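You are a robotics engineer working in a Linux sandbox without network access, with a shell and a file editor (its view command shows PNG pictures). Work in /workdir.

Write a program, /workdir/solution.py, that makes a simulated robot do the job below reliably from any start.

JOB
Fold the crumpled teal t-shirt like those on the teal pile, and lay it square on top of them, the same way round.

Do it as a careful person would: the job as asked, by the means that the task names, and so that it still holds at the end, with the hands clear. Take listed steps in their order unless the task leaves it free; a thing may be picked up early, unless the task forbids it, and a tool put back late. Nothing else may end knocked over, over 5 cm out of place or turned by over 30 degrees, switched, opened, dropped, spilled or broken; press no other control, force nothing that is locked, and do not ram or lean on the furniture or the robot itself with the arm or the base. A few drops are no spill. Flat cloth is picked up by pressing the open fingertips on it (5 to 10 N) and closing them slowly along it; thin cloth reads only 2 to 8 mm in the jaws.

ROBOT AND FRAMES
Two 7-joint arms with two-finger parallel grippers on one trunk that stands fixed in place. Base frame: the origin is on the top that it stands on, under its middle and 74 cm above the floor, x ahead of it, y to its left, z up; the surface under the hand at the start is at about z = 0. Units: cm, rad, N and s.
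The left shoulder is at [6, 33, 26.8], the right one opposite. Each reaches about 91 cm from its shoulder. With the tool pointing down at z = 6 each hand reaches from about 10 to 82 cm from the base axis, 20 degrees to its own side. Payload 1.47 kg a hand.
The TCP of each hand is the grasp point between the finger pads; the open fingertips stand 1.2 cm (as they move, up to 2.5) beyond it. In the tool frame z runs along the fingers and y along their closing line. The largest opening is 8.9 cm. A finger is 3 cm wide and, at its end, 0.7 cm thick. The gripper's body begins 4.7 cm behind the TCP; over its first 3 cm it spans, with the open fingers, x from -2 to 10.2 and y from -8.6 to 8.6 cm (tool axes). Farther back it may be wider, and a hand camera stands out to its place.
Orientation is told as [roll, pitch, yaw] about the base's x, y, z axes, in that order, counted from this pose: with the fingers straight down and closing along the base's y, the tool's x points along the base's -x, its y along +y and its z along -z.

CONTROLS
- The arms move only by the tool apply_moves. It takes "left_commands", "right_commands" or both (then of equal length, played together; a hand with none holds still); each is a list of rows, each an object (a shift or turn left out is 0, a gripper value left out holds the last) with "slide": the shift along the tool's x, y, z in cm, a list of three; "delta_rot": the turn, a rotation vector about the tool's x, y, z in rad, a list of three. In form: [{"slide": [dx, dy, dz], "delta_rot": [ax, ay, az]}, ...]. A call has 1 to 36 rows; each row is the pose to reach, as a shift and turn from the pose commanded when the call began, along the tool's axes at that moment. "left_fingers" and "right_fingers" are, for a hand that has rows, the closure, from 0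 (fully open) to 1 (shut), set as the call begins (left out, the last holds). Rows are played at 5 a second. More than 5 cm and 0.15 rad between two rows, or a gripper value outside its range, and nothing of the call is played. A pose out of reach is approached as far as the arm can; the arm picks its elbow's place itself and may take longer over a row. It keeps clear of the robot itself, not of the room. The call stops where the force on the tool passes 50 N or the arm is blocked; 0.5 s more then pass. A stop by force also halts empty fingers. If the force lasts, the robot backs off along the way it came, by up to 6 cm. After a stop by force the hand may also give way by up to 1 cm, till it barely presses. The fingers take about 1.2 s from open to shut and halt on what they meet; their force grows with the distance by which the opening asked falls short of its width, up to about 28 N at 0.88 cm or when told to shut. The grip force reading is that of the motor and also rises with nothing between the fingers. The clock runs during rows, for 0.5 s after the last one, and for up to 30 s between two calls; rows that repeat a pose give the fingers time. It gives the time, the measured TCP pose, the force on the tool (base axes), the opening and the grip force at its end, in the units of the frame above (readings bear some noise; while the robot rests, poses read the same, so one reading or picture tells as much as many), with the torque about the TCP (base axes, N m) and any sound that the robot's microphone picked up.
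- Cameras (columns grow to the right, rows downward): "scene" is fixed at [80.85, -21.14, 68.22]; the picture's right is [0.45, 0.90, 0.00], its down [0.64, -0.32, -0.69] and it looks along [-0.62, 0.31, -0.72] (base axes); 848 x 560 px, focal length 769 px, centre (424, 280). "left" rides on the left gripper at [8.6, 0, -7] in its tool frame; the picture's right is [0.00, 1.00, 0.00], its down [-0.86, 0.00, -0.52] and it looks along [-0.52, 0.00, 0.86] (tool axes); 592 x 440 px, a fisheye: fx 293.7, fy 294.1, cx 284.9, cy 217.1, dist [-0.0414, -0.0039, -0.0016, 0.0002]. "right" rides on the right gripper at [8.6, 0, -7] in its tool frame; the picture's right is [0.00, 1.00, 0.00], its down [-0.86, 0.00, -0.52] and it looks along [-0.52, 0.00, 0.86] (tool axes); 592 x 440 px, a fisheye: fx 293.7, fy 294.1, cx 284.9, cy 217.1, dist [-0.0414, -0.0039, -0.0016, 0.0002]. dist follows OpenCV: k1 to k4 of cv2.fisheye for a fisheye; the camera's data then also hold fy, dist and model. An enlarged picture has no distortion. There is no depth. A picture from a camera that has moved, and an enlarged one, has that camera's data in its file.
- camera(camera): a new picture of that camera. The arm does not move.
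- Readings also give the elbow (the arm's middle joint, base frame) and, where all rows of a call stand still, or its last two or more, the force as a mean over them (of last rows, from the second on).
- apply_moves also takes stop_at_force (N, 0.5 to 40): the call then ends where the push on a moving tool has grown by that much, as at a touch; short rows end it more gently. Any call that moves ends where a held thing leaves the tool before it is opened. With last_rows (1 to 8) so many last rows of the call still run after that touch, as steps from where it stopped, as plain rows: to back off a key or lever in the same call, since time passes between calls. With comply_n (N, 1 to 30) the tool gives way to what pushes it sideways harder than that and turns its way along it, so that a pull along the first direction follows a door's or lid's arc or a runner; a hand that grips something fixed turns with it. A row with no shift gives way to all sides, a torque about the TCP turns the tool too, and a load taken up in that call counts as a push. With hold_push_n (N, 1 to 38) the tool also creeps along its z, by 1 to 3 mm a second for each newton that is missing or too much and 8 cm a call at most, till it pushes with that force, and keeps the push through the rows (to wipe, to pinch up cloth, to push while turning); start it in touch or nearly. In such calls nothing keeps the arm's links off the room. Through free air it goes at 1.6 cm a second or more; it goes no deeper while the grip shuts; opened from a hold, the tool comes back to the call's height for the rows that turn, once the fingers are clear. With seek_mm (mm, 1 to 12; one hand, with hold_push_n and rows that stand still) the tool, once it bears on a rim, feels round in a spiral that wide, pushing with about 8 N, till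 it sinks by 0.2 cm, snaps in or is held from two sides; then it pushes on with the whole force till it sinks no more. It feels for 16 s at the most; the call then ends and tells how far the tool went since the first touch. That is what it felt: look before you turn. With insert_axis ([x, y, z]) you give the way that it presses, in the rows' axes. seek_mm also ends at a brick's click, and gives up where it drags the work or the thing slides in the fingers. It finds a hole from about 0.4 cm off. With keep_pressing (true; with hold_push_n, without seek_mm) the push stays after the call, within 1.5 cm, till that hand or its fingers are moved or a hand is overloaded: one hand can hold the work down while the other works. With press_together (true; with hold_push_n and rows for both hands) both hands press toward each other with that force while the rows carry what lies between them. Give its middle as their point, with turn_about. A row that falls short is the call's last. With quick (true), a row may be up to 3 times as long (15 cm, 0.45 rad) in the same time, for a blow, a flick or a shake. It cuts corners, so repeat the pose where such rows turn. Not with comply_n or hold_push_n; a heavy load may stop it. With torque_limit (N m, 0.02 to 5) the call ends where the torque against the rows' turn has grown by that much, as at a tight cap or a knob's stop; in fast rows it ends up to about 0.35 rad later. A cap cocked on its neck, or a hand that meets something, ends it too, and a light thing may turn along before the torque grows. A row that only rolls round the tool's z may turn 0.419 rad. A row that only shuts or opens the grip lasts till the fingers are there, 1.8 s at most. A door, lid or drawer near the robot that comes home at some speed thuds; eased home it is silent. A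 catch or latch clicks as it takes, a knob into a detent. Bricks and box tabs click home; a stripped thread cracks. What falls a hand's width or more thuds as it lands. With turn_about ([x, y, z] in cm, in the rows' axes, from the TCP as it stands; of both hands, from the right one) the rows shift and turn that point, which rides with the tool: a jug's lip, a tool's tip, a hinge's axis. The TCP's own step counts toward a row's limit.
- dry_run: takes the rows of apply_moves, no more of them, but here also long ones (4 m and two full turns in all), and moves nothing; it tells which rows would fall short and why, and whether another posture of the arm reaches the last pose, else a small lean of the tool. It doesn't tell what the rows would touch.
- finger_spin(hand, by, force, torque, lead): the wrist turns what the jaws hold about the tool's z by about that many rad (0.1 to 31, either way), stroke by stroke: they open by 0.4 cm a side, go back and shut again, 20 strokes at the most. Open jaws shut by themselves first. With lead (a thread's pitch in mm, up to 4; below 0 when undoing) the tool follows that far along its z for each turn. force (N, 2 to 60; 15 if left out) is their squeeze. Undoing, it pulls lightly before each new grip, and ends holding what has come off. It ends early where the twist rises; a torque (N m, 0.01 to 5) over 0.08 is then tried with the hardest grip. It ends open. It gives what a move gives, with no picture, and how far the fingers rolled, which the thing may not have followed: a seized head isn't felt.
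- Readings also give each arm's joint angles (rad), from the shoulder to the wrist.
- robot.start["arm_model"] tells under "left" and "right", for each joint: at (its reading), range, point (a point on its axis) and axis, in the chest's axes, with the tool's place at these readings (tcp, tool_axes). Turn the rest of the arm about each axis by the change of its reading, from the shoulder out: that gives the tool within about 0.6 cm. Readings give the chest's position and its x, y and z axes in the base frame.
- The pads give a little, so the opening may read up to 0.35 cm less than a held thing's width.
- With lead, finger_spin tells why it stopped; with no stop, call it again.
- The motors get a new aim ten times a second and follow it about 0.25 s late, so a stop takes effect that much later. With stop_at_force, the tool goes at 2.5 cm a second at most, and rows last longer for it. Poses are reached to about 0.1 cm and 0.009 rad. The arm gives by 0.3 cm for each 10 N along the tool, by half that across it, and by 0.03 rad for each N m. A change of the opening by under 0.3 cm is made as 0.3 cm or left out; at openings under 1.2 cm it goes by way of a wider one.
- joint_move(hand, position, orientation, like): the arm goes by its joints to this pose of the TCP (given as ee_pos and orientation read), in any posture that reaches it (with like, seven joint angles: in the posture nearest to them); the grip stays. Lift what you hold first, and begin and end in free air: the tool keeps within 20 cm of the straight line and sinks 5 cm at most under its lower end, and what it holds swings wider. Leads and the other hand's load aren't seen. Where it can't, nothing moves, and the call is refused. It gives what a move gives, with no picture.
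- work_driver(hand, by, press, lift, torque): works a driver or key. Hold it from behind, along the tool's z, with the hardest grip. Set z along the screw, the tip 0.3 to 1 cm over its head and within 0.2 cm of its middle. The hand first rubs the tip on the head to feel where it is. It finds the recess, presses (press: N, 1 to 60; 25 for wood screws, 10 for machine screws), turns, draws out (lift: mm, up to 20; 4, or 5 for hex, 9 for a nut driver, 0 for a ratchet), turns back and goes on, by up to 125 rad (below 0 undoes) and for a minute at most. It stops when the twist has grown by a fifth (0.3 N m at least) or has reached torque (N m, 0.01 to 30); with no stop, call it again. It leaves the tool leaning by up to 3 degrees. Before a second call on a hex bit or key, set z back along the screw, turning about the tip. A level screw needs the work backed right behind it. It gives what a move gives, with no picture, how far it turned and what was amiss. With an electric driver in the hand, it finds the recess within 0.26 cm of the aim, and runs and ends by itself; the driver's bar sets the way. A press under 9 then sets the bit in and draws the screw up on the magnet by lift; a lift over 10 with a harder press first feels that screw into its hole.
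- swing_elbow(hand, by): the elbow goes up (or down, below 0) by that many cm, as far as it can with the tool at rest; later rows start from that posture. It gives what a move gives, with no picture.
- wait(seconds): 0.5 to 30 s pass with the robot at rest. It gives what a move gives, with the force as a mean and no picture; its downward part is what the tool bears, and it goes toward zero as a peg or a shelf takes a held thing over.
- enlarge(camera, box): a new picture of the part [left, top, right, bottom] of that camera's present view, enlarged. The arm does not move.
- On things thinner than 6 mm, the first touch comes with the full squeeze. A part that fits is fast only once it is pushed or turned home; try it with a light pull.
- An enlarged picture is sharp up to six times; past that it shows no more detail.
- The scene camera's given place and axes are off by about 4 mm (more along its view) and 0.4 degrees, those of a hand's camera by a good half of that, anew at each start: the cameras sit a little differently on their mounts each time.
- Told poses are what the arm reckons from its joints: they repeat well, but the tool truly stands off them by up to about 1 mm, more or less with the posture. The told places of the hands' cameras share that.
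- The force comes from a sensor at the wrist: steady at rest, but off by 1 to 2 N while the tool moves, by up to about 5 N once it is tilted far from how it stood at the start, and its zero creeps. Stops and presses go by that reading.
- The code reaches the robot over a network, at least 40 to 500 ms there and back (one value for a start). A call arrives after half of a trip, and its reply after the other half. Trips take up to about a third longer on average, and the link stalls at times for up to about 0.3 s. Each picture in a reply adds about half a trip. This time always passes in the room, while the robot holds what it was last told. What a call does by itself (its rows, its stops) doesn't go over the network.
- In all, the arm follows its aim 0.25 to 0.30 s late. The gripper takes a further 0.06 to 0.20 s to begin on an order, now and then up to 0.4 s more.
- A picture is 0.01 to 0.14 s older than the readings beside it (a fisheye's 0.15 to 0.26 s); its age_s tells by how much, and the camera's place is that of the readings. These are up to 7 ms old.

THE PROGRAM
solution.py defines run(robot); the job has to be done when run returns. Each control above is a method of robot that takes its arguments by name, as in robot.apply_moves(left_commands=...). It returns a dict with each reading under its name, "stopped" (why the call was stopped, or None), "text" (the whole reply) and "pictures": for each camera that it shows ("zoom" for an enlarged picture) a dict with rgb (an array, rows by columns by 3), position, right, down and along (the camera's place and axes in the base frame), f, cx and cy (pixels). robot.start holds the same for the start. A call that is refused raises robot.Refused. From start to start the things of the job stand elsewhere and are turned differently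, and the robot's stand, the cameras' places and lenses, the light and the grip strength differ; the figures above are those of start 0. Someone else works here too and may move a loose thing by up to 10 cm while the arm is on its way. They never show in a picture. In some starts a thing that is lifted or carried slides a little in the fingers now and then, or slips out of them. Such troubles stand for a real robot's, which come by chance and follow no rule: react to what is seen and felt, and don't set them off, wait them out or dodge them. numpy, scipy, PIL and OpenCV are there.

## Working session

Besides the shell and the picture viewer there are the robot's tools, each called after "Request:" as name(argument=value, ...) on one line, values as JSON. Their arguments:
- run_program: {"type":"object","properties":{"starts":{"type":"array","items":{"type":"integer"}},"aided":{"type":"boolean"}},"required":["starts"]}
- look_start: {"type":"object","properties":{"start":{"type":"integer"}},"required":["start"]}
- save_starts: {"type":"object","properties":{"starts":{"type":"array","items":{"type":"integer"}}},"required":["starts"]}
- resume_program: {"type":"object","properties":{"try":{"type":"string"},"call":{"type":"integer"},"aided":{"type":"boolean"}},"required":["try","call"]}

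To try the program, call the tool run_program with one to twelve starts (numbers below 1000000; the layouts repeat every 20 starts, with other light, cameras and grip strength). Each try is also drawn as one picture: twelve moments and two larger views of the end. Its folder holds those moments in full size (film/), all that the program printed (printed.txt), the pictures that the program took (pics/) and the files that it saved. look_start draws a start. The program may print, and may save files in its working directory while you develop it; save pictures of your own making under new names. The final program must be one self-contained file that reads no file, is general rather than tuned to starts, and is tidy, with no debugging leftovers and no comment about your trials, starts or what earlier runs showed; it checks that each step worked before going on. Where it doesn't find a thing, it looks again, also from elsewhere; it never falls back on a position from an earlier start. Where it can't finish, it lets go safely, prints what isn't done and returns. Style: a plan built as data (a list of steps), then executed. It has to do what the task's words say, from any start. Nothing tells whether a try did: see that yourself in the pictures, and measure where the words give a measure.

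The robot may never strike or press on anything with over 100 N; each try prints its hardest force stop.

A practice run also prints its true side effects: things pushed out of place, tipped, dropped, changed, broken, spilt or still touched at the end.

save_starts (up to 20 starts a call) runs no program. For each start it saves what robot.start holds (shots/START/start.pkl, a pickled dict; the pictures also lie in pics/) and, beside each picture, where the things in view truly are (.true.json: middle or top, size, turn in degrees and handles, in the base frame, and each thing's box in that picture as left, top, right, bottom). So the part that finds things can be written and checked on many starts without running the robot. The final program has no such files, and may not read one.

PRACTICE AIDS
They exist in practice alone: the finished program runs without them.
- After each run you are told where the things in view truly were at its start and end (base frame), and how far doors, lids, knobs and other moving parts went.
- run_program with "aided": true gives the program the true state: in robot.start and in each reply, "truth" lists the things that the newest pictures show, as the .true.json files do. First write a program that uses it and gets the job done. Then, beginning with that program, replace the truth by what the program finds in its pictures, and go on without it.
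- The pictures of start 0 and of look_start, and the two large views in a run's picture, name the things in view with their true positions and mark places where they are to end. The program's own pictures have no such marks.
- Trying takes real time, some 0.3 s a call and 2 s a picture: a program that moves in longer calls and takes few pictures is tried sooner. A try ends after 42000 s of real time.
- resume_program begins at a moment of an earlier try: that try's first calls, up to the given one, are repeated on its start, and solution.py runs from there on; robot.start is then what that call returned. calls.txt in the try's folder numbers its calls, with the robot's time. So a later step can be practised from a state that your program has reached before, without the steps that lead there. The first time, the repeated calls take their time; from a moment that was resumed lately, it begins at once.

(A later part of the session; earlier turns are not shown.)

```bash
cd /workdir && wc -l src/*.py w/v.py w/e.py && cat w/v.py && cat w/e.py
```

```text
   23 src/a_head.py
  143 src/b_poses.py
  294 src/c_arms.py
  141 src/d_see.py
   25 src/dev0.py
  106 src/e_read.py
  452 src/f_job.py
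    5 w/v.py
   11 w/e.py
 1200 total
def vary():
    P["push"] = 5
    if START % 2: P["deep"] = 9.2; P["stop"] = 28
def resume2(job):
    PLAN[:] = [Stage("x", [check_strip])] + PLAN[8:]; job.width = 28; job.flat = None; P["scene"] = True; P["deep"] = 10.2; P["stop"] = 27
LAY = {1: (42, 35), 4: (47, 50), 7: (47, 35), 8: (42, 50), 16: (42, 50), 19: (42, 50), 11: (42, 45), 12: (37, 45), 18: (47, 50)}
def say(text):
    print("SAY", text); builtins.print(text[:150])
def resume(job):
    c = np.array(LAY.get(START % 20, (47, 45)), float)
    job.pile = Pile(Frame(c + (0.4, 0), BASE.u), 35.3, 28.2, 3.5, Frame(c + (0.8, 0), BASE.u)); job.bench = Frame(np.array([min(43.5, c[0] + 6), min(c[1] - 19.4, 26)]), BASE.u)
    resume2(job)
real_run = run
def run(robot):
    np.set_printoptions(precision=2, suppress=True, legacy="1.25")
    vary(); real_run(Spy(robot))
```

```bash
cd /workdir && cat src/a_head.py src/b_poses.py src/c_arms.py
```

```text
"""Fold the crumpled teal t-shirt and lay it square on the teal pile.

The shirt is hung up by a cuff and the hem corner below it, and laid face down beside the pile.
Both sides are folded in and the hem is folded up. The packet is then lifted by its fold, which
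turns it face up as it is laid on the pile. Lengths are in cm, in the base frame.
"""
from contextlib import suppress
from dataclasses import dataclass

import cv2
import numpy as np
from scipy.ndimage import map_coordinates
from scipy.spatial.transform import Rotation


class Trouble(Exception):
    """A step did not work."""


class Flaw(Trouble):
    """A step worked, but not neatly."""


# ------------------------------------------------------------------ poses
HANDS = ("left", "right")
SIDE = {"left": 1, "right": -1}
SHOULDER = {hand: np.array([6.0, 33.0 * side, 26.8]) for hand, side in SIDE.items()}
EASY_POSTURE = {"left": [0.5, -0.4, -0.1, 2.1, 0.2, 1.3, -1.2], "right": [0.2, -0.4, -0.2, 2.1, 0.0, 1.5, -1.5]}
DOWN = np.diag([-1.0, 1.0, -1.0])              # the tool's axes at zero roll, pitch and yaw
UP = np.array([0.0, 0.0, 1.0])
CAMERA = np.array([8.6, 0.0, -7.0])            # in the tool frame
WIDEST = 8.9
TIPS = 2.5                                     # shut fingertips beyond the TCP
WRIST = 24.7                                   # behind the TCP
ARM = 62.5                                     # from shoulder to wrist, nearly straight
HAND_BALLS = np.array([[0, 0, 0, 3], [0, 3, -8, 4.5], [0, -3, -8, 4.5], [*CAMERA, 2.3], [0, 0, -17, 5.5]])


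def unit(v):
    return np.asarray(v, float) / np.linalg.norm(v)


def left_of(v):
    return np.array([-v[1], v[0]])


def heading(v):
    return np.arctan2(v[1], v[0])


def xyz(xy, z):
    return np.array([xy[0], xy[1], z], float)


def turn(rotvec):
    return Rotation.from_rotvec(rotvec).as_matrix()


def upright(yaw):
    return turn(UP * yaw) @ DOWN


def closing_along(hand, line):
    """Upright axes whose fingers close along a level line, in the range that the wrist likes."""
    yaw = (heading(line) - np.pi / 2) * SIDE[hand] % np.pi
    return upright(yaw * SIDE[hand])


def lean(axes, toward, angle):
    """Tip the fingers toward a level direction."""
    return turn(np.cross(unit(xyz(toward, 0)), UP) * angle) @ axes


def strain(hand, tcp, axes):
    """How far from the shoulder the wrist has to be for this pose."""
    way = tcp - WRIST * axes[:, 2] - SHOULDER[hand]
    along = way @ axes[:, 2]
    return np.hypot(along, np.linalg.norm(way - along * axes[:, 2]) - 7.6)


def tips_at(hand, point, axes, toward=None):
    """The pose with the shut fingertips at a point, leaning as far as the arm's reach demands."""
    toward = point - SHOULDER[hand] if toward is None else toward
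    for angle in np.arange(0, 1.31, 0.02):
        leaning = lean(axes, toward, angle)
        tcp = point - TIPS * leaning[:, 2]
        if strain(hand, tcp, leaning) <= ARM:
            break
    while tcp[2] < 22 and np.linalg.norm((tcp - WRIST * leaning[:, 2] - SHOULDER[hand])[:2]) < 25 and leaning[2, 2] < -0.8:
        leaning = lean(leaning, SHOULDER[hand] - point, 0.02)
        tcp = point - TIPS * leaning[:, 2]
    return tcp, leaning


def reaches(hand, point, axes):
    return strain(hand, *tips_at(hand, point, axes)) <= ARM


def arc(hand, start, end, axes, tilt, z, rise=0.8, spin=0.0):
    """Poses that swing the fingertips over a fold line; z holds the first and last height."""
    radius, way = np.linalg.norm(end - start) / 2, []
    for part in np.linspace(0, 1, 9)[1:]:
        place = start + (end - start) * (1 - np.cos(np.pi * part)) / 2
        height = np.interp(part, [0, 0.5], z) + rise * radius * np.sin(np.pi * part)
        way.append(tips_at(hand, xyz(place, height), lean(turn(UP * spin * min(1, 2 * part)) @ axes, start - end, tilt * part ** 0.5)))
    return way


def tips_beyond(opening):
    return np.interp(opening, [2.7, 4.0, 5.3, 7.1, WIDEST], [TIPS, 2.4, 2.25, 1.85, 1.2])


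def pinch_pose(hand, xy, axes, opening, floor):
    """The pose with the open fingertips astride a place and the lowest of them at a height."""
    sideways = left_of(axes[:2, 1])
    sideways = sideways * np.sign(sideways @ (xy - SHOULDER[hand][:2]))
    _, axes = tips_at(hand, xyz(xy, floor + 0.5), axes, sideways)
    drop = abs(axes[2, 1]) * (opening / 2 + 0.5) + abs(axes[2, 0]) * 1.2
    return xyz(xy, floor + drop) - tips_beyond(opening) * axes[:, 2], axes


def rows_through(starts, ways, step):
    """Cut each hand's way into equally many rows that are short enough to be played."""
    rows = {hand: [starts[hand]] for hand in ways}
    for goals in zip(*ways.values()):
        legs = {}
        for hand, (tcp, axes) in zip(ways, goals):
            here, now = rows[hand][-1]
            legs[hand] = here, now, tcp - here, Rotation.from_matrix(axes @ now.T).as_rotvec()
        count = max(max(np.linalg.norm(shift) / step, np.linalg.norm(spin) / 0.13) for _, _, shift, spin in legs.values())
        for part in np.linspace(0, 1, int(count) + 2)[1:]:
            for hand, (here, now, shift, spin) in legs.items():
                rows[hand].append((here + shift * part, turn(spin * part) @ now))
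    return {hand: way[1:] for hand, way in rows.items()}


def hand_gap(one, other):
    """The free space between two hands in these poses."""
    a, b = (tcp + HAND_BALLS[:, :3] @ axes.T for tcp, axes in (one, other))
    return (np.linalg.norm(a[:, None] - b, axis=2) - HAND_BALLS[:, 3] - HAND_BALLS[:, 3:]).min()


@dataclass
class Frame:
    """Level axes on the table: u across the shirt, v along it toward its collar."""
    origin: np.ndarray
    u: np.ndarray

    @property
    def v(self):
        return left_of(self.u)

    def place(self, a, b):
        return self.origin + a * self.u + b * self.v

    def local(self, xy):
        return (xy - self.origin) @ np.column_stack([self.u, self.v])

    def axes(self, hand):
        """Upright, closing along u, with the camera on the side of the other hand."""
        return upright(heading(self.u) + SIDE[hand] * np.pi / 2)


BASE = Frame(np.zeros(2), np.array([1.0, 0.0]))


# ------------------------------------------------------------------ arms
class Arms:
    """The robot's controls in terms of base-frame poses, with a watch on what the hands hold."""

    def __init__(self, robot):
        self.robot = robot
        self.state = robot.start
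        self.holding = set()
        self.trail = []                        # both hands' poses since the cloth was taken

    def pose(self, hand):
        angles = self.state[hand + "_orientation"]
        return np.array(self.state[hand + "_ee_pos"], float), Rotation.from_euler("xyz", angles).as_matrix() @ DOWN

    def tips(self, hand):
        tcp, axes = self.pose(hand)
        return tcp + TIPS * axes[:, 2]

    def has_cloth(self, hand):
        return self.state[hand + "_gripper_width"] > 0.05

    def play(self, rows, opening=None, **call):
        """One call of apply_moves; rows maps hands to lists of poses."""
        poses = [rows.get(hand) or [self.pose(hand)] * max(map(len, rows.values())) for hand in HANDS]
        gap_now = hand_gap(*map(self.pose, HANDS))
        if min(map(hand_gap, *poses)) < min(0.5, gap_now - 0.1):
            raise Trouble("the hands would meet")
        for hand, way in rows.items():
            tcp, axes = self.pose(hand)
            call[hand + "_commands"] = [{"slide": (axes.T @ (p - tcp)).tolist(),
                                         "delta_rot": Rotation.from_matrix(axes.T @ r).as_rotvec().tolist()} for p, r in way]
            if opening is not None:
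                call[hand + "_fingers"] = 1 - opening / WIDEST
        self.trail = self.trail + [tuple(map(self.pose, HANDS))] if self.holding else []
        self.state = self.robot.apply_moves(**call)
        if self.holding and not self.state["stopped"]:
            self.trail += list(zip(*poses))[1::2]
        lost = {hand for hand in self.holding if not self.has_cloth(hand)}
        self.holding -= lost
        if lost:
            raise Trouble("the cloth slipped out of the " + " and ".join(sorted(lost)) + " hand")
        if self.state["stopped"]:
            raise Trouble("a move was stopped: " + str(self.state["stopped"]))

    def move(self, ways, opening=None, step=4.5, rest=0):
        """Take the hands through their lists of poses; a row that falls short is passed over."""
        misses = 0
        while True:
            rows = rows_through({hand: self.pose(hand) for hand in ways}, ways, step)
            rows = {hand: way + way[-1:] * rest for hand, way in rows.items()}
            count = len(next(iter(rows.values())))
            self.play({hand: way[:36] for hand, way in rows.items()}, opening)
            done = min(count, 36)
            if "out of reach" in self.state["text"]:
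                misses += 1
                off = np.max([[np.linalg.norm(p - self.pose(hand)[0]) for p, _ in way[:36]] for hand, way in rows.items()], 0)
                done = len(off) - np.argmin(off[::-1])
                if off.min() > 3 or misses > 5:
                    raise Trouble("a pose is out of reach")
            if done >= count - rest:
                return
            ways = {hand: way[done:count - rest] for hand, way in rows.items()}
            opening, step = None, step + 0.1

    def grip(self, hands, opening, rows):
        self.play({hand: [self.pose(hand)] * rows for hand in hands}, opening)

    def put_back(self):
        """Carry what is still held back the way it came, let go, and raise the hands."""
        held, self.holding = self.holding, set()
        if held and self.trail:
            self.move(dict(zip(HANDS, zip(*self.trail[::-1]))))
        Release(opening=5).do(self)

    def withdraw(self):
        """End with empty hands clear of the work, as far as the arms still can."""
        for step in (self.put_back, lambda: self.grip(HANDS, WIDEST, 4), lambda: self.unwind("left"), lambda: self.unwind("right")):
            with suppress(Trouble, self.robot.Refused):
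                step()

    def unwind(self, hand, posture=None):
        """Take an empty hand by its joints to an easy posture."""
        tcp, axes = self.pose(hand)
        way = tcp[:2] - SHOULDER[hand][:2]
        place = SHOULDER[hand][:2] + unit(way) * np.clip(np.linalg.norm(way), 35, 55)
        if tcp[2] < 14:
            self.move({hand: [(xyz(tcp, 15), axes)]})
        try:
            self.state = self.robot.joint_move(hand=hand, position=[*place, 32.0], like=posture or EASY_POSTURE[hand],
                                               orientation=[0, 0, SIDE[hand] * np.pi / 2])
        except self.robot.Refused:
            print("unwind refused")
            self.move({hand: [(xyz(place, 32), BASE.axes(hand))]})

    def awkward(self, hand):
        joints = self.state[hand + "_joint angles"]
        return abs(joints[1]) > 1.2 or abs(joints[2]) > 1.2 or abs(joints[4]) > 1.6 or not 0 < joints[5] < 2.6

    def picture(self, hand):
        return self.robot.camera(camera=hand)["pictures"][hand]

    def close_up(self, hand, point, half):
        """An enlarged picture of what lies within `half` of a point."""
        whole = self.picture(hand)
        u, v = project(whole, point)
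        size = half * whole["f"] / np.linalg.norm(point - whole["position"])
        box = np.clip([u - size, v - size, u + size, v + size], 0, whole["rgb"].shape[1::-1] * 2)
        return self.robot.enlarge(camera=hand, box=box.astype(int).tolist())["pictures"]["zoom"]

    def hover(self, spots, frame, height=38):
        """Hold the open hands' cameras over places on the table, as near as they reach."""
        ways = {}
        for hand, spot in spots.items():
            if self.awkward(hand):
                self.unwind(hand)
            axes = lean(frame.axes(hand), -SIDE[hand] * frame.v, 0.35)
            tcp = xyz(spot - (axes @ CAMERA)[:2], height)
            while strain(hand, tcp, axes) > ARM - 1:
                tcp = tcp - xyz(unit((tcp - SHOULDER[hand])[:2]), 0)
            ways[hand] = [(tcp, axes)]
        self.move(ways, WIDEST, rest=1)

    def look(self, spots, frame):
        self.hover(spots, frame)
        return [self.picture(hand) for hand in spots]

    def run(self, steps):
        for step in steps:
            step.do(self)


@dataclass
class Move:
    """Take the hands through lists of poses."""
    ways: dict
    opening: float = None
    step: float = 4.5
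    rest: int = 0

    def do(self, arms):
        arms.move(self.ways, self.opening, self.step, self.rest)


@dataclass
class Pinch:
    """Come down on the cloth and shut the fingers, again if they catch too little or too much."""
    spots: dict                                # hand: (place, tool axes)
    opening: float
    floor: float = 0.05                        # the height of the lowest fingertip
    deeper: float = 0.15
    thinnest: float = 0.0
    thickest: float = 2.0
    inward: tuple = (0, 0)                     # the way to more cloth
    shirt: object = None                       # as it was seen; it must still lie there

    def do(self, arms):
        floor, further = dict.fromkeys(self.spots, self.floor), 0
        for attempt in range(4):
            opening = self.opening + 2 * further
            poses = {hand: pinch_pose(hand, xy + np.multiply(self.inward, further), axes, opening, floor[hand])
                     for hand, (xy, axes) in self.spots.items() if hand not in arms.holding}
            if attempt:
                arms.grip(poses, 4, 1)
            arms.move({hand: [(tcp + 5 * UP, axes)] for hand, (tcp, axes) in poses.items()}, opening, rest=1)
            if self.shirt and not all(self.shirt.still_in(arms.picture(hand)) for hand in poses):
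                raise Trouble("the shirt has been moved")
            arms.play({hand: [(tcp + rise * UP, axes) for rise in (2.5, 0)] for hand, (tcp, axes) in poses.items()}, stop_at_force=20)
            rise = max(0, tips_beyond(4.4) - tips_beyond(opening))
            closing = np.minimum(np.arange(1, opening * 0.67 + 3) / (opening * 0.67), 1)
            arms.play({hand: [(tcp + rise * min(1, 2 * part) * UP, axes) for part in closing]
                       for hand, (tcp, axes) in poses.items()}, 0)
            weak = [hand for hand in poses if arms.has_cloth(hand) and arms.state[hand + "_grip_force"] < 15]
            if weak:
                arms.grip(weak, 0, 3)
            for hand in poses:
                width = arms.state[hand + "_gripper_width"]
                if not arms.has_cloth(hand):
                    floor[hand] -= self.deeper
                elif self.thinnest < width < self.thickest or attempt == 3:
                    arms.holding.add(hand)
                elif width >= self.thickest:
                    floor[hand] += 0.7 * self.deeper
            if arms.holding >= set(self.spots):
                return
            further = min(further + (1 if self.thinnest else 0.25), 2)
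        raise Trouble("the fingers did not catch the cloth")


@dataclass
class Gather:
    """Add the cloth that lies ahead to what the hands hold: one finger pins, the other reaches out and draws in."""
    pins: dict                                 # hand: (place, tool axes)
    ahead: np.ndarray
    opening: float

    def poses(self, openings, slope, floor):
        """The hands' poses at these openings; the reaching finger is at the floor when wide open, the pinning one higher by the slope."""
        ways = {}
        for hand, (place, axes) in self.pins.items():
            tcp, axes = pinch_pose(hand, place + self.ahead * self.opening / 2, lean(axes, -self.ahead, slope / self.opening), self.opening, floor)
            ways[hand] = [(tcp - xyz(self.ahead * (self.opening - max(w, 0.9)) / 2, 0) - (tips_beyond(w) - tips_beyond(self.opening)) * axes[:, 2], axes)
                          for w in openings]
        return ways

    def do(self, arms):
        held = {hand: arms.state[hand + "_gripper_width"] for hand in self.pins}
        openings = np.clip(np.arange(1.5, self.opening + 4.5, 1.5), 0, self.opening)
        for floor in (0, -0.15, -0.3):
            arms.holding.clear()
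            for opening in np.linspace(0, self.opening, 5)[1:]:
                arms.move(self.poses([opening], -1.6, P["pin"]), opening)
            arms.play(rows_through({hand: arms.pose(hand) for hand in HANDS}, self.poses([self.opening], P["pin"], floor), 1), stop_at_force=20)
            arms.move(self.poses(self.opening - openings, P["pin"], floor), 0)
            arms.grip(HANDS, 0, 3)
            if all(arms.state[hand + "_gripper_width"] > width + 0.1 for hand, width in held.items()):
                arms.holding.update(self.pins)
                return
        raise Trouble("the shoulders were not caught")


@dataclass
class Smooth:
    """One finger of each hand pins the cloth while the other opens away from it, just clear of what lies flat."""
    pins: dict                                 # hand: (place, tool axes)
    ahead: np.ndarray
    height: float                              # just above the cloth
    clear: float                               # how much higher than the pinning finger the other one ends

    def do(self, arms):
        opening, tilt = 1.3, 0.15
        poses = {hand: pinch_pose(hand, place, lean(axes, self.ahead, tilt), opening, self.height) for hand, (place, axes) in self.pins.items()}
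        arms.move({hand: [(tcp + rise * UP, axes) for rise in (6, 5, 0)] for hand, (tcp, axes) in poses.items()}, opening, step=2)
        arms.play({hand: [arms.pose(hand)] * 12 for hand in poses}, hold_push_n=P["push"])
        for wider, clear in zip((3.3, 5.3, 7.1, WIDEST), np.linspace(0.4, self.clear, 4)):
            ways = {}
            for hand in poses:
                tcp, axes = arms.pose(hand)
                side = np.sign(axes[:2, 1] @ self.ahead)
                pin = tcp + axes @ [0, -side * opening / 2, tips_beyond(opening)]
                axes = axes @ turn([side * (tilt - clear / wider), 0, 0])
                ways[hand] = [(pin - axes @ [0, -side * wider / 2, tips_beyond(wider)], axes)]
            opening, tilt = wider, clear / wider
            arms.move(ways, opening)
        arms.move({hand: [(arms.pose(hand)[0] + 8 * UP, arms.pose(hand)[1])] for hand in poses}, step=3)


@dataclass
class Slide:
    """Press the shut fingertips on the cloth and slide it along."""
    strokes: dict                              # hand: (start, end, tool axes)
    height: float                              # just above the cloth

    def do(self, arms):
        def at(part, rise=0):
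            return {hand: [tips_at(hand, xyz(start + (end - start) * part, self.height + rise), axes)]
                    for hand, (start, end, axes) in self.strokes.items()}
        arms.move(at(0, 8), 0)
        arms.move(at(0), step=2.5)
        here = {hand: arms.pose(hand) for hand in self.strokes}
        arms.play({hand: [here[hand]] * 8 + way for hand, way in rows_through(here, at(1), 0.5).items()}, hold_push_n=P["push"])
        arms.move({hand: [(arms.pose(hand)[0] + 10 * UP, arms.pose(hand)[1])] for hand in self.strokes}, step=2.5)


@dataclass
class Tauten:
    """Draw the hands apart till the pull of the cloth between them has grown by so much."""
    pull: float
    shares: tuple = (1, 1)                     # cm a step, for the left and the right hand
    most: int = 8

    def do(self, arms):
        line = unit(xyz(arms.pose("left")[0] - arms.pose("right")[0], 0))
        pulls = []
        for _ in range(self.most):
            pulls.append(np.subtract(arms.state["right_ft_force"], arms.state["left_ft_force"]) @ line / 2)
            if pulls[-1] - min(pulls) > self.pull:
                return
            arms.move({hand: [(arms.pose(hand)[0] + SIDE[hand] * share * line, arms.pose(hand)[1])]
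                       for hand, share in zip(HANDS, self.shares)})


@dataclass
class Release:
    """Open the fingers a little, draw them out of the cloth and rise."""
    hands: tuple = HANDS
    opening: float = 3.1

    def do(self, arms):
        arms.holding -= set(self.hands)
        arms.grip(self.hands, self.opening, 2 if self.opening < 4 else 4)
        poses = {hand: arms.pose(hand) for hand in self.hands}
        arms.move({hand: [(tcp - 4 * axes[:, 2] + rise * UP, axes) for rise in (0.5, 8)] for hand, (tcp, axes) in poses.items()})
```

```bash
cd /workdir && cat src/f_job.py
```

```text
# ------------------------------------------------------------------ the job
SEARCH = [((45, 34), (45, -14)), ((65, 35), (60, -10)), ((30, 55), (30, -45)), ((55, 60), (55, -45))]
SHIRT_LENGTH = 67
DESCENT = [(60, 0.3), (50, 0.3), (38, 0.3), (24, 0.3), (23, 0.1), (22, -0.1), (14, -0.05), (2.5, 0)]
P = dict(depth=0.7, out=8.0, far_cuff=16.2, far_hem=15.7, tau=0.3, tau2=0.0, h2=40, off=dict(left=0.0, right=-1.5), flip=3.5, half=11.7, open=6, spin=0.785, stretch=0.7, drag=1.05, stop=27, sweeps=[(5.5, 11, 0.4), (0, 10, 0.1)], push=4, behind=1.1, pin=0.9, outside=0.8, drop=27, tilt=0.35, turn=-1, run=9.5, deep=10.2, hem_in=0.6, hem_side=2.0, hem_jaw=3.6, hem_lean=0.1, brush=1.5, unskew=[(24, 1), (23, 0.33), (22, -0.33), (14, -0.17)], low=1.7, stroke=4.5, scene=False)


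class Job:
    """What is known of the pile and the shirt."""

    def __init__(self, robot):
        self.arms = Arms(robot)
        self.pile = self.bench = self.blob = self.flat = None
        self.attempt = 0

    def see_pile(self, pile):
        """Measure the pile from two places above it."""
        for _ in range(3):
            frame = Frame(pile.frame.origin, pile.frame.u * np.sign(pile.frame.u[0]))
            pics = [self.arms.look({"left": frame.place(a, 4)}, frame)[0] for a in (-5, 5)]
            top = np.median(relief(pics, frame.origin, 7, 1.5)[1])
            view = TopView(pics, top - 0.5)
            blobs = [blob for blob in view.blobs() if blob.print_area > 20]
            if blobs:
                blob = min(blobs, key=lambda blob: np.linalg.norm(blob.middle - frame.origin))
                pile = Pile.of(blob, top)
                pile.label = view.label(pile.frame.origin, pile.frame.u)
                if blob.whole:
                    save_pics("pile%03d" % self.arms.robot.n, pics)
                    return pile
        raise Trouble("the pile could not be measured")

    def see_shirt(self, middle, half, z=0.6):
        """Look down on both ends of the shirt; look further afield if it isn't wholly in view."""
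        frame, pics = self.bench, []
        for attempt in range(len(SEARCH) + 2):
            pics += self.arms.look({hand: middle + SIDE[hand] * (half + 5 * (attempt % 3)) * frame.v for hand in HANDS}, frame)
            blobs = TopView(pics, z).blobs(self.pile)
            if blobs and blobs[0].whole:
                self.blob = blobs[0]
                save_pics("look%03d" % self.arms.robot.n, pics)
                return self.blob
            middle = blobs[0].middle if blobs else np.mean(SEARCH[attempt % len(SEARCH)], 0)
        raise Trouble("the shirt was not found")

    def see_flat(self, length, z=0.6):
        middle = (self.flat.frame.place(-15, -length / 2) if self.flat else self.bench.place(-2, -length / 2))
        self.flat = Flat(self.see_shirt(middle, max(length / 2 - 10, 10), z), self.bench)
        return self.flat


def survey(job):
    """Find the pile and the heap, and choose the place beside the pile where the folding is done."""
    pics = []
    for hand in HANDS:
        job.arms.unwind(hand)
    for spots in SEARCH:
        pics += job.arms.look(dict(zip(HANDS, np.array(spots, float))), BASE)
        blobs = sorted(TopView(pics, 2).blobs(), key=lambda blob: -blob.print_area * blob.fill)
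        if len(blobs) > 1 and blobs[0].print_area > 40:
            break
    else:
        raise Trouble("the pile and the shirt were not both found")
    pile = job.pile = job.see_pile(Pile.of(blobs[0], 2))
    job.blob = max(blobs[1:], key=lambda blob: blob.area)
    robot = pile.frame.local(BASE.origin)
    job.bench = Frame(pile.frame.place(min(robot[0] + 43.5, pile.length / 2 - 12),
                                       min(robot[1] + 26, -pile.width / 2 - 5.5)), pile.frame.u)
    print("pile", pile, "bench", job.bench)
    return []


def take_cuff(job):
    arms, bench = job.arms, job.bench
    heap = Heap(job.see_shirt(job.blob.middle, 12))
    pics = []
    for a, b in ((5, 0), (0, 2), (-5, 0)):
        spots = {"left": heap.cuff + a * bench.u + b * bench.v}
        arms.hover(spots if pics else {**spots, "right": heap.hem - 30 * bench.v}, bench, 26)
        pics.append(arms.close_up("left", xyz(heap.cuff, 5), 9))
    if not job.blob.still_in(arms.picture("left")):
        raise Trouble("the shirt has been moved")
    crest, uphill, height = sleeve_crest(pics, heap.cuff)
    print("cuff", heap.cuff, crest, height, "hem", heap.hem)
    job.heap = heap
    axes = closing_along("left", unit(uphill + 1.7 * heap.inward))
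    return [Pinch({"left": (crest + 0.3 * uphill, axes)}, 4.0, height - P["depth"], deeper=0.5, thickest=0.38, shirt=job.blob),
            Move({"left": [tips_at("left", xyz(crest, height + 6), axes),
                           tips_at("left", xyz(crest - 16 * bench.u + 4 * bench.v, 17.5), axes)]})]


def take_hem(job):
    heap = job.heap
    return [Pinch({"right": (heap.hem, closing_along("right", heap.inward))}, 4.4, 0.3)]


def hang(job):
    arms, bench = job.arms, job.bench
    ends = {"left": bench.place(-6, -9), "right": bench.place(-6, -60)}
    halfway = {"left": xyz(ends["left"], 32), "right": xyz(arms.tips("right")[:2] - 12 * bench.v, 13)}
    return [Move({hand: [tips_at(hand, halfway[hand], arms.pose(hand)[1]),
                         tips_at(hand, xyz(ends[hand], 51.5), bench.axes(hand))] for hand in HANDS}, rest=1),
            Tauten(0.55)]


def span_of(arms):
    return np.linalg.norm(arms.tips("left") - arms.tips("right"))


def check_hang(job):
    job.span = span_of(job.arms)
    print("span", job.span)
    if not 48 < job.span < 62:
        raise Trouble("the shirt does not hang by one side")


def holding_up(hand, bench, a, b, height):
    """The pose of a hand that holds the shirt up; high up it leans toward the other one."""
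    axes = lean(bench.axes(hand), -SIDE[hand] * bench.v, np.clip((height - 35) / 45, 0, 0.7))
    return tips_at(hand, xyz(bench.place(a, b), height), axes)


def descent(bench, ends, stations, nearest=-np.inf):
    """Ways that roll the hanging shirt out on the table till the hands are at their ends.

    Each station is the left hand's height and a skew. With a skew, the collar's end comes down
    first and hangs in under its hand.
    """
    nearest = max(nearest, bench.local(BASE.origin)[0] + 16)
    ways = {hand: [] for hand in HANDS}
    for left, skew in stations:
        way = np.array([np.cos(skew), -np.sin(skew)])
        for hand, height in zip(HANDS, (left, max(left + (ends["right"] - ends["left"]) @ way, 2.5))):
            a, b = ends[hand] - P["drag"] * height * way
            ways[hand].append(holding_up(hand, bench, max(a, nearest), b, height))
    return ways


def lay_out(job):
    """Lay the shirt down away from the robot, and raise the side that the hands hold."""
    bench, span, out = job.bench, job.span - 1, P["out"]
    job.ends = {"left": np.array([32.3, -10.8]), "right": np.array([32.3 - out, -10.8 - np.sqrt(span ** 2 - out ** 2)])}
    down = descent(bench, job.ends, DESCENT)
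    return [Move({hand: down[hand][:1] for hand in HANDS}, rest=3),
            Move({hand: down[hand][1:] for hand in HANDS}),
            Move({hand: way[:4] for hand, way in over_far_side(job, 0, 0).items()}, step=3, rest=1)]


def over_far_side(job, collar, tilt):
    """The hands' arcs over the far side's crease, for a collar at this place across the bench."""
    bench, creases = job.bench, {"left": P["far_cuff"] + collar, "right": P["far_hem"]}
    return {hand: arc(hand, bench.place(a, b), bench.place(2 * creases[hand] - a, b), bench.axes(hand), tilt, (2, 2))
            for hand, (a, b) in job.ends.items()}


def find_collar(job):
    pics = [job.arms.picture("left")]
    save_pics("mid%03d" % job.arms.robot.n, pics)
    view = TopView(pics, 0.6, shut=True)
    a, b = np.moveaxis(job.bench.local(view.xy), 2, 0)
    view.teal &= (abs(a) < 13) & (b > -15)
    blobs = view.blobs(job.pile)
    job.collar = neck_of(blobs[0], job.bench) if blobs else None
    print("collar at", job.collar)


def fold_far_side(job):
    """Lay the raised side over by as much as the collar's place and the pile's width ask."""
    ways = over_far_side(job, np.clip(0.7 * (job.collar or 0), -3.5, 2), 0.35)
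    return [Move({hand: way[4:] for hand, way in ways.items()}, step=3), Release()]


def open_collar(job):
    """If the collar's far half lies folded onto the back, slide it from under the folded side and tip it over."""
    flat = job.flat
    if flat.collar() is not None:
        return []
    frame, axes = flat.frame, flat.frame.axes("left")
    a = np.clip(flat.points[np.argmax(flat.points[:, 1]), 0] + 12.5, -12, -8)
    flap, back = frame.place(a, flat.ends(a)[1] - 3), frame.place(a - 5, flat.top - 36)
    steps, top = [], flat.top
    if not job.attempt:
        steps = [Slide({"left": (flap, flap + frame.u + 3 * frame.v, axes), "right": (back, back - 4 * frame.v, frame.axes("right"))}, 1.5)]
        top -= 3.5
    way = [tips_at("left", xyz(frame.place(a + out, top + b), z), axes) for out, b, z in ((0, -9, 8), (0, -9, 1.3), (1.5, 1.5, 0.9), (1.5, 1.5, 10))]
    return steps + [Move({"left": way[:1]}, 1.5), Move({"left": way[1:]}, step=1.5)]


def check_open(job):
    if job.flat.collar() is None and job.see_flat(66).collar() is None:
        raise Flaw("the collar lies folded over")


def take_far_side(job):
    """Pinch both ends of the folded side and hang the shirt by it, so that curls fall out."""
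    flat, bench = job.flat, job.bench
    frame = flat.frame
    hem, shoulder = flat.ends(-2)
    places = {"left": frame.place(-1.2, shoulder - 2), "right": frame.place(-1.2, hem + 3 + 4.5 * (job.attempt % 2))}
    spots = {hand: (place, lean(frame.axes(hand), -frame.u, 0.15)) for hand, place in places.items()}
    job.shoulder = shoulder - 2 - flat.top - 3 * (flat.collar() is None)
    span = np.linalg.norm(places["left"] - places["right"]) - 1.5
    ends = {"left": np.array([13, job.shoulder]), "right": np.array([13, job.shoulder - span])}
    return [Pinch(spots, 4.4, 0.0, thinnest=0.3, inward=-frame.u, shirt=flat.blob), Move(descent(bench, ends, [(10, 0), (33, 0), (P["h2"], 0)], -21), rest=4),
            Tauten(0.55, (0.5, 0.5))]


def lay_again(job):
    bench, span = job.bench, span_of(job.arms) - 0.5
    ends = {"left": np.array([13, job.shoulder]), "right": np.array([13, job.shoulder - span])}
    down = descent(bench, ends, [(38, 0), (32, 0), (22, 0), (12, 0)], -21)
    for hand in HANDS:
        down[hand].append(tips_at(hand, xyz(bench.place(*ends[hand]), 1.5), lean(bench.axes(hand), -bench.u, 0.5)))
    return [Move(down), Release()]


def see_spread(job):
    job.flat = None
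    tell(job.see_flat(66))


def check_face_down(job):
    see_spread(job)
    flat = job.flat
    if flat.collar() is None or not 56 < flat.length < 74 or flat.blob.print_area > 10 or np.ptp(flat.sides(flat.top - 35)) < 32:
        raise Trouble("the shirt does not lie spread out face down")


def check_laid(job):
    check_face_down(job)
    if job.flat.top - np.median([job.flat.ends(a)[0] for a in range(-30, -2)]) < SHIRT_LENGTH - 2.5:
        raise Flaw("the hem is curled")


def tell(flat):
    print("flat", flat.frame, "len %.1f" % flat.length, "med %.1f" % (flat.top - np.median([flat.ends(a)[0] for a in range(-20, -2)])), "collar", flat.collar(), "sides", [np.round(flat.sides(b), 1).tolist() for b in np.arange(-6, flat.end, -9)])


def fold_near_side(job):
    """Pinch the near shoulder and hem corner, and fold that side over so that the collar is in the middle."""
    flat = job.flat
    frame = flat.frame
    collar = flat.collar()
    job.width = np.clip(-2 * collar, job.pile.width - 0.8, job.pile.width + 0.7)
    corner = flat.sides(flat.end + 4)[0]
    places = {"left": (collar - 21, flat.ends(collar - 21)[1] - 2.5), "right": (corner + 1.2, flat.ends(corner + 2)[0] + 2.5)}
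    print("near", places, "width", job.width)
    spots, over = {}, {}
    for hand, (a, b) in places.items():
        spots[hand] = frame.place(a, b), lean(frame.axes(hand), frame.u, 0.1)
        b += SIDE[hand] * P["stretch"]
        over[hand] = arc(hand, frame.place(a, b), frame.place(-2 * (job.width + P["off"][hand]) - a, b), frame.axes(hand), 0.4, (0.8, 1.5), 0.7)
    return [Pinch(spots, 4.4, 0.1, shirt=flat.blob), Move(over, step=2.5), Release()]


def fold_sleeve(job):
    """Turn in what the near sleeve sticks out beyond the side."""
    flat = job.flat
    frame = flat.frame
    side = -job.width
    cuff = flat.sticking_out(side)
    print("cuff", cuff, "side", side)
    if cuff is None:
        return []
    start, end = frame.place(*cuff), frame.place(flat.collar() + P["flip"], flat.top - 17)
    return [Pinch({"left": (start, lean(frame.axes("left"), frame.u, 0.1))}, 4.0, 0.1, shirt=flat.blob),
            Move({"left": arc("left", start, end, frame.axes("left"), 0.4, (1, 2.5), 0.6)}, step=3), Release(("left",))]


def check_strip(job):
    flat = job.see_flat(66)
    tell(flat)
    if flat.collar() is None or abs(np.ptp(flat.sides(flat.end + 10)) - job.width) > 6:
        raise Trouble("the sides are not folded in")


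def check_sleeve(job):
    check_strip(job)
    if job.flat.sticking_out(-job.width) is not None:
        raise Flaw("a sleeve sticks out")


def bring_hem_nearer(job):
    """Make a pleat across the strip, so that the left hand reaches its hem; folding the hem up pulls it out again."""
    flat = job.flat
    frame = flat.frame
    carry, upright_hand = 9, astride("left", frame.v, 0.1)
    while carry < 24 and strain("left", xyz(frame.place(2 - job.width, flat.end + carry - 1), TIPS), upright_hand) > ARM:
        carry += 1
    print("carry", carry); job.carry = carry
    spots, over, b = {}, {}, flat.end + min(19, 26 - carry / 2)
    for hand, side in zip(HANDS, flat.sides(b)):
        start = frame.place(side + 1.2 * SIDE[hand], b)
        spots[hand] = start, lean(frame.axes(hand), SIDE[hand] * frame.u, 0.1)
        over[hand] = arc(hand, start, start + carry * frame.v, frame.axes(hand), 0, (1, 2.5), 0.8)
    return [Move({hand: [tips_at(hand, xyz(place, 20), axes)] for hand, (place, axes) in spots.items()}, 4.4),
            Pinch(spots, 4.4, 0.0, shirt=flat.blob), Move(over, step=3), Release()]


def astride(hand, forward, tilt):
    """Tool axes for holding an edge that lies square to a level direction, leaning that way."""
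    return lean(upright(heading(forward) + np.pi / 2 + (0.2 if hand == "right" else 0)), forward, tilt)


def shoulder_places(flat):
    """For each hand, the point on the strip's shoulder seam where it is to be held."""
    centre = np.mean([flat.sides(flat.top - b) for b in (9, 14, 19)])
    across = {hand: centre - SIDE[hand] * P["half"] for hand in HANDS}
    return {hand: flat.frame.place(a, flat.ends(a)[1]) for hand, a in across.items()}


def fold_up_hem(job):
    """Pinch the strip's hem corners and carry them to just short of its shoulders."""
    flat, arms = job.flat, job.arms
    frame = flat.frame
    job.pile = job.see_pile(job.pile)
    arms.unwind("left", [-0.4, -0.3, -0.2, 2.0, 0.0, 1.4, -2.0])
    arms.unwind("right")
    spots, over = {}, {}
    for (hand, seam), side in zip(shoulder_places(flat).items(), flat.sides(flat.end + 4)):
        start = frame.place(side + P["hem_side"] * SIDE[hand], flat.ends(side + 2 * SIDE[hand])[0] + P["hem_in"])
        end = frame.place(frame.local(seam)[0], flat.top - P["deep"])
        axes = astride(hand, frame.v, 0)
        spots[hand] = start, lean(axes, frame.v, P["hem_lean"])
        over[hand] = arc(hand, start, end, axes, 0.65 if hand == "left" else 0.1, (1, 4), 30 / np.linalg.norm(end - start))[:-1]
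        over[hand] += [tips_at(hand, xyz(end, z), axes) for z in (3.5, 1.3)]
    approach = {"left": [tips_at("left", xyz(spots["left"][0] + 35 * frame.v, 22), frame.axes("left"))],
                "right": [tips_at("right", xyz(spots["right"][0], 22), frame.axes("right"))]}
    return [Move(approach, 4.4), Pinch(spots, P["hem_jaw"], 0.0, thinnest=0.21, inward=0.5 * frame.v, shirt=flat.blob), Move(over, step=3.5, rest=1), Peek()]


def holding_shoulders(stations):
    """Both hands' ways through (place between the hands, height, level direction faced, forward lean)."""
    return {hand: [tips_at(hand, xyz(centre + SIDE[hand] * P["half"] * left_of(forward), height), astride(hand, forward, tilt))
                   for centre, height, forward, tilt in stations] for hand in HANDS}


def lift_packet(job):
    """Gather the shoulders in beside the hem, lift the packet, and turn it to hang face forward over the pile."""
    flat, pile = job.flat, job.pile
    u, v = pile.frame.u, flat.frame.v
    seams = shoulder_places(flat)
    pins = {hand: flat.frame.place(flat.frame.local(seam)[0], flat.top - P["deep"]) for hand, seam in seams.items()}
    jaw = min(max((seams[hand] - pins[hand]) @ v for hand in HANDS) + P["outside"], WIDEST)
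    middle, above = sum(pins.values()) / 2, pile.frame.place(0, -3)
    print("pins", pins, "seams", seams, "jaw", jaw)
    stations = [(middle - 2 * v, 10, v, 0), (middle - 8 * v, 24, v, 0), (middle - 10 * v + 3 * u, 35, unit(3 * v + u), 0),
                ((middle + above) / 2 + 2 * u, 37, unit(v + 3 * u), 0), (above, 37, u, 0.2)]
    return [Gather({hand: (pin, astride(hand, v, 0)) for hand, pin in pins.items()}, v, jaw), Peek(), Move(holding_shoulders(stations), rest=3)]


def over_pile(job, path):
    """The hands' ways through (distance short of the pile's fold, height above its top, forward lean)."""
    pile = job.pile
    frame = Frame(pile.frame.place(pile.length / 2, 0), pile.frame.u)
    stations = []
    for short, height, tilt in path:
        while not reaches("right", xyz(frame.place(-short, -P["half"]), pile.top + height), astride("right", frame.u, tilt)):
            short += 0.25
        stations.append((frame.place(-short, 0), pile.top + height, frame.u, tilt))
    return holding_shoulders(stations)


def lay_down_packet(job):
    """Swing the packet's fold out over the pile's far end, and draw it back as it is laid down."""
    u, drop, stop, tilt = job.pile.frame.u, P["drop"], P["stop"], P["tilt"]
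    out = over_pile(job, [(P["turn"], drop + 3, 0.4)])
    start = {hand: [(tcp - xyz(P["run"] * u, 0), axes)] for hand, [(tcp, axes)] in out.items()}
    swing = {hand: [(tcp - sink * UP, axes) for sink in (0, 4.5, 9)] for hand, [(tcp, axes)] in out.items()}
    return [Move(start, rest=8), Move(swing, step=4.8), Peek(),
            Move(over_pile(job, [(stop - 17, 16.5, 0.3), (stop - 10, 11, 0.3), (stop - 4, 6.5, tilt), (stop, 3, tilt)]), step=3), Peek(),
            Release(opening=4.5), Peek()]


def smooth_shoulders(job):
    """Stroke out flat what the fingers had gathered."""
    pile, steps = job.pile, []
    frame = pile.frame
    for a, b, clear in P["sweeps"]:
        pins = {hand: (frame.place(pile.length / 2 - P["stop"] + a, SIDE[hand] * b), astride(hand, frame.u, 0)) for hand in HANDS}
        steps += [Smooth(pins, -frame.u, pile.top + 2.8, clear), Peek()]
    return steps


def see_packet(job):
    job.arms.move({"right": [(xyz(job.bench.place(-5, -20), 30), astride("right", job.pile.frame.u, 0))]})
    job.packet = job.see_pile(job.pile)
    lab = job.packet.label
    print("label", job.pile.frame.local(lab.origin) - job.pile.frame.local(job.pile.label.origin), "%.1f" % np.degrees(heading(lab.u) - heading(job.pile.frame.u)))
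    truth(job.arms.robot, "packet")


class Peek:
    def do(self, arms):
        arms.robot.camera(camera="left")
        if P["scene"]: arms.robot.camera(camera="right"); arms.robot.camera(camera="scene")
        truth(arms.robot, "peek")


@dataclass
class Stage:
    """A part of the job. Its functions look, check, or return the steps that the arms take next."""
    name: str
    parts: list
    look_again: object = None                  # before a new attempt that follows a mishap
    attempts: int = 3

    def do(self, job):
        for job.attempt in range(self.attempts):
            try:
                for part in self.parts:
                    print("==", part.__name__)
                    job.arms.run(part(job) or [])
                return
            except Flaw as flaw:
                say(f"{self.name}: {flaw}")
            except Trouble as trouble:
                if job.attempt == self.attempts - 1:
                    raise
                say(f"{self.name}: {trouble}")
                job.arms.put_back()
                if self.look_again:
                    self.look_again(job)


PLAN = [
    Stage("find the pile and the shirt", [survey]),
    Stage("hang the shirt up by one side", [take_cuff, take_hem, hang, check_hang]),
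    Stage("lay it out and fold that side in", [lay_out, find_collar, fold_far_side, see_spread], attempts=1),
    Stage("open the collar", [open_collar, check_open], see_spread, attempts=2),
    Stage("hang it smooth", [take_far_side, lay_again, check_laid], see_spread),
    Stage("fold the near side in", [fold_near_side, check_strip], check_face_down),
    Stage("turn the sleeve in", [fold_sleeve, check_sleeve], check_strip),
    Stage("bring the hem within reach", [bring_hem_nearer, check_strip], check_strip),
    Stage("fold the hem up", [fold_up_hem], check_strip),
    Stage("lay the shirt on the pile", [lift_packet, lay_down_packet], attempts=1),
    Stage("smooth its shoulders", [smooth_shoulders, see_packet]),
]


def run(robot):
    job = Job(robot)
    if robot.start["t"] > 1: resume(job)
    for done, stage in enumerate(PLAN):
        try:
            stage.do(job)
            truth(robot)
        except (Trouble, robot.Refused) as trouble:
            say(f"Gave up: {trouble}. Not done: " + "; ".join(stage.name for stage in PLAN[done:]) + ".")
            job.arms.withdraw()
            return
    print("end", job.packet)
```

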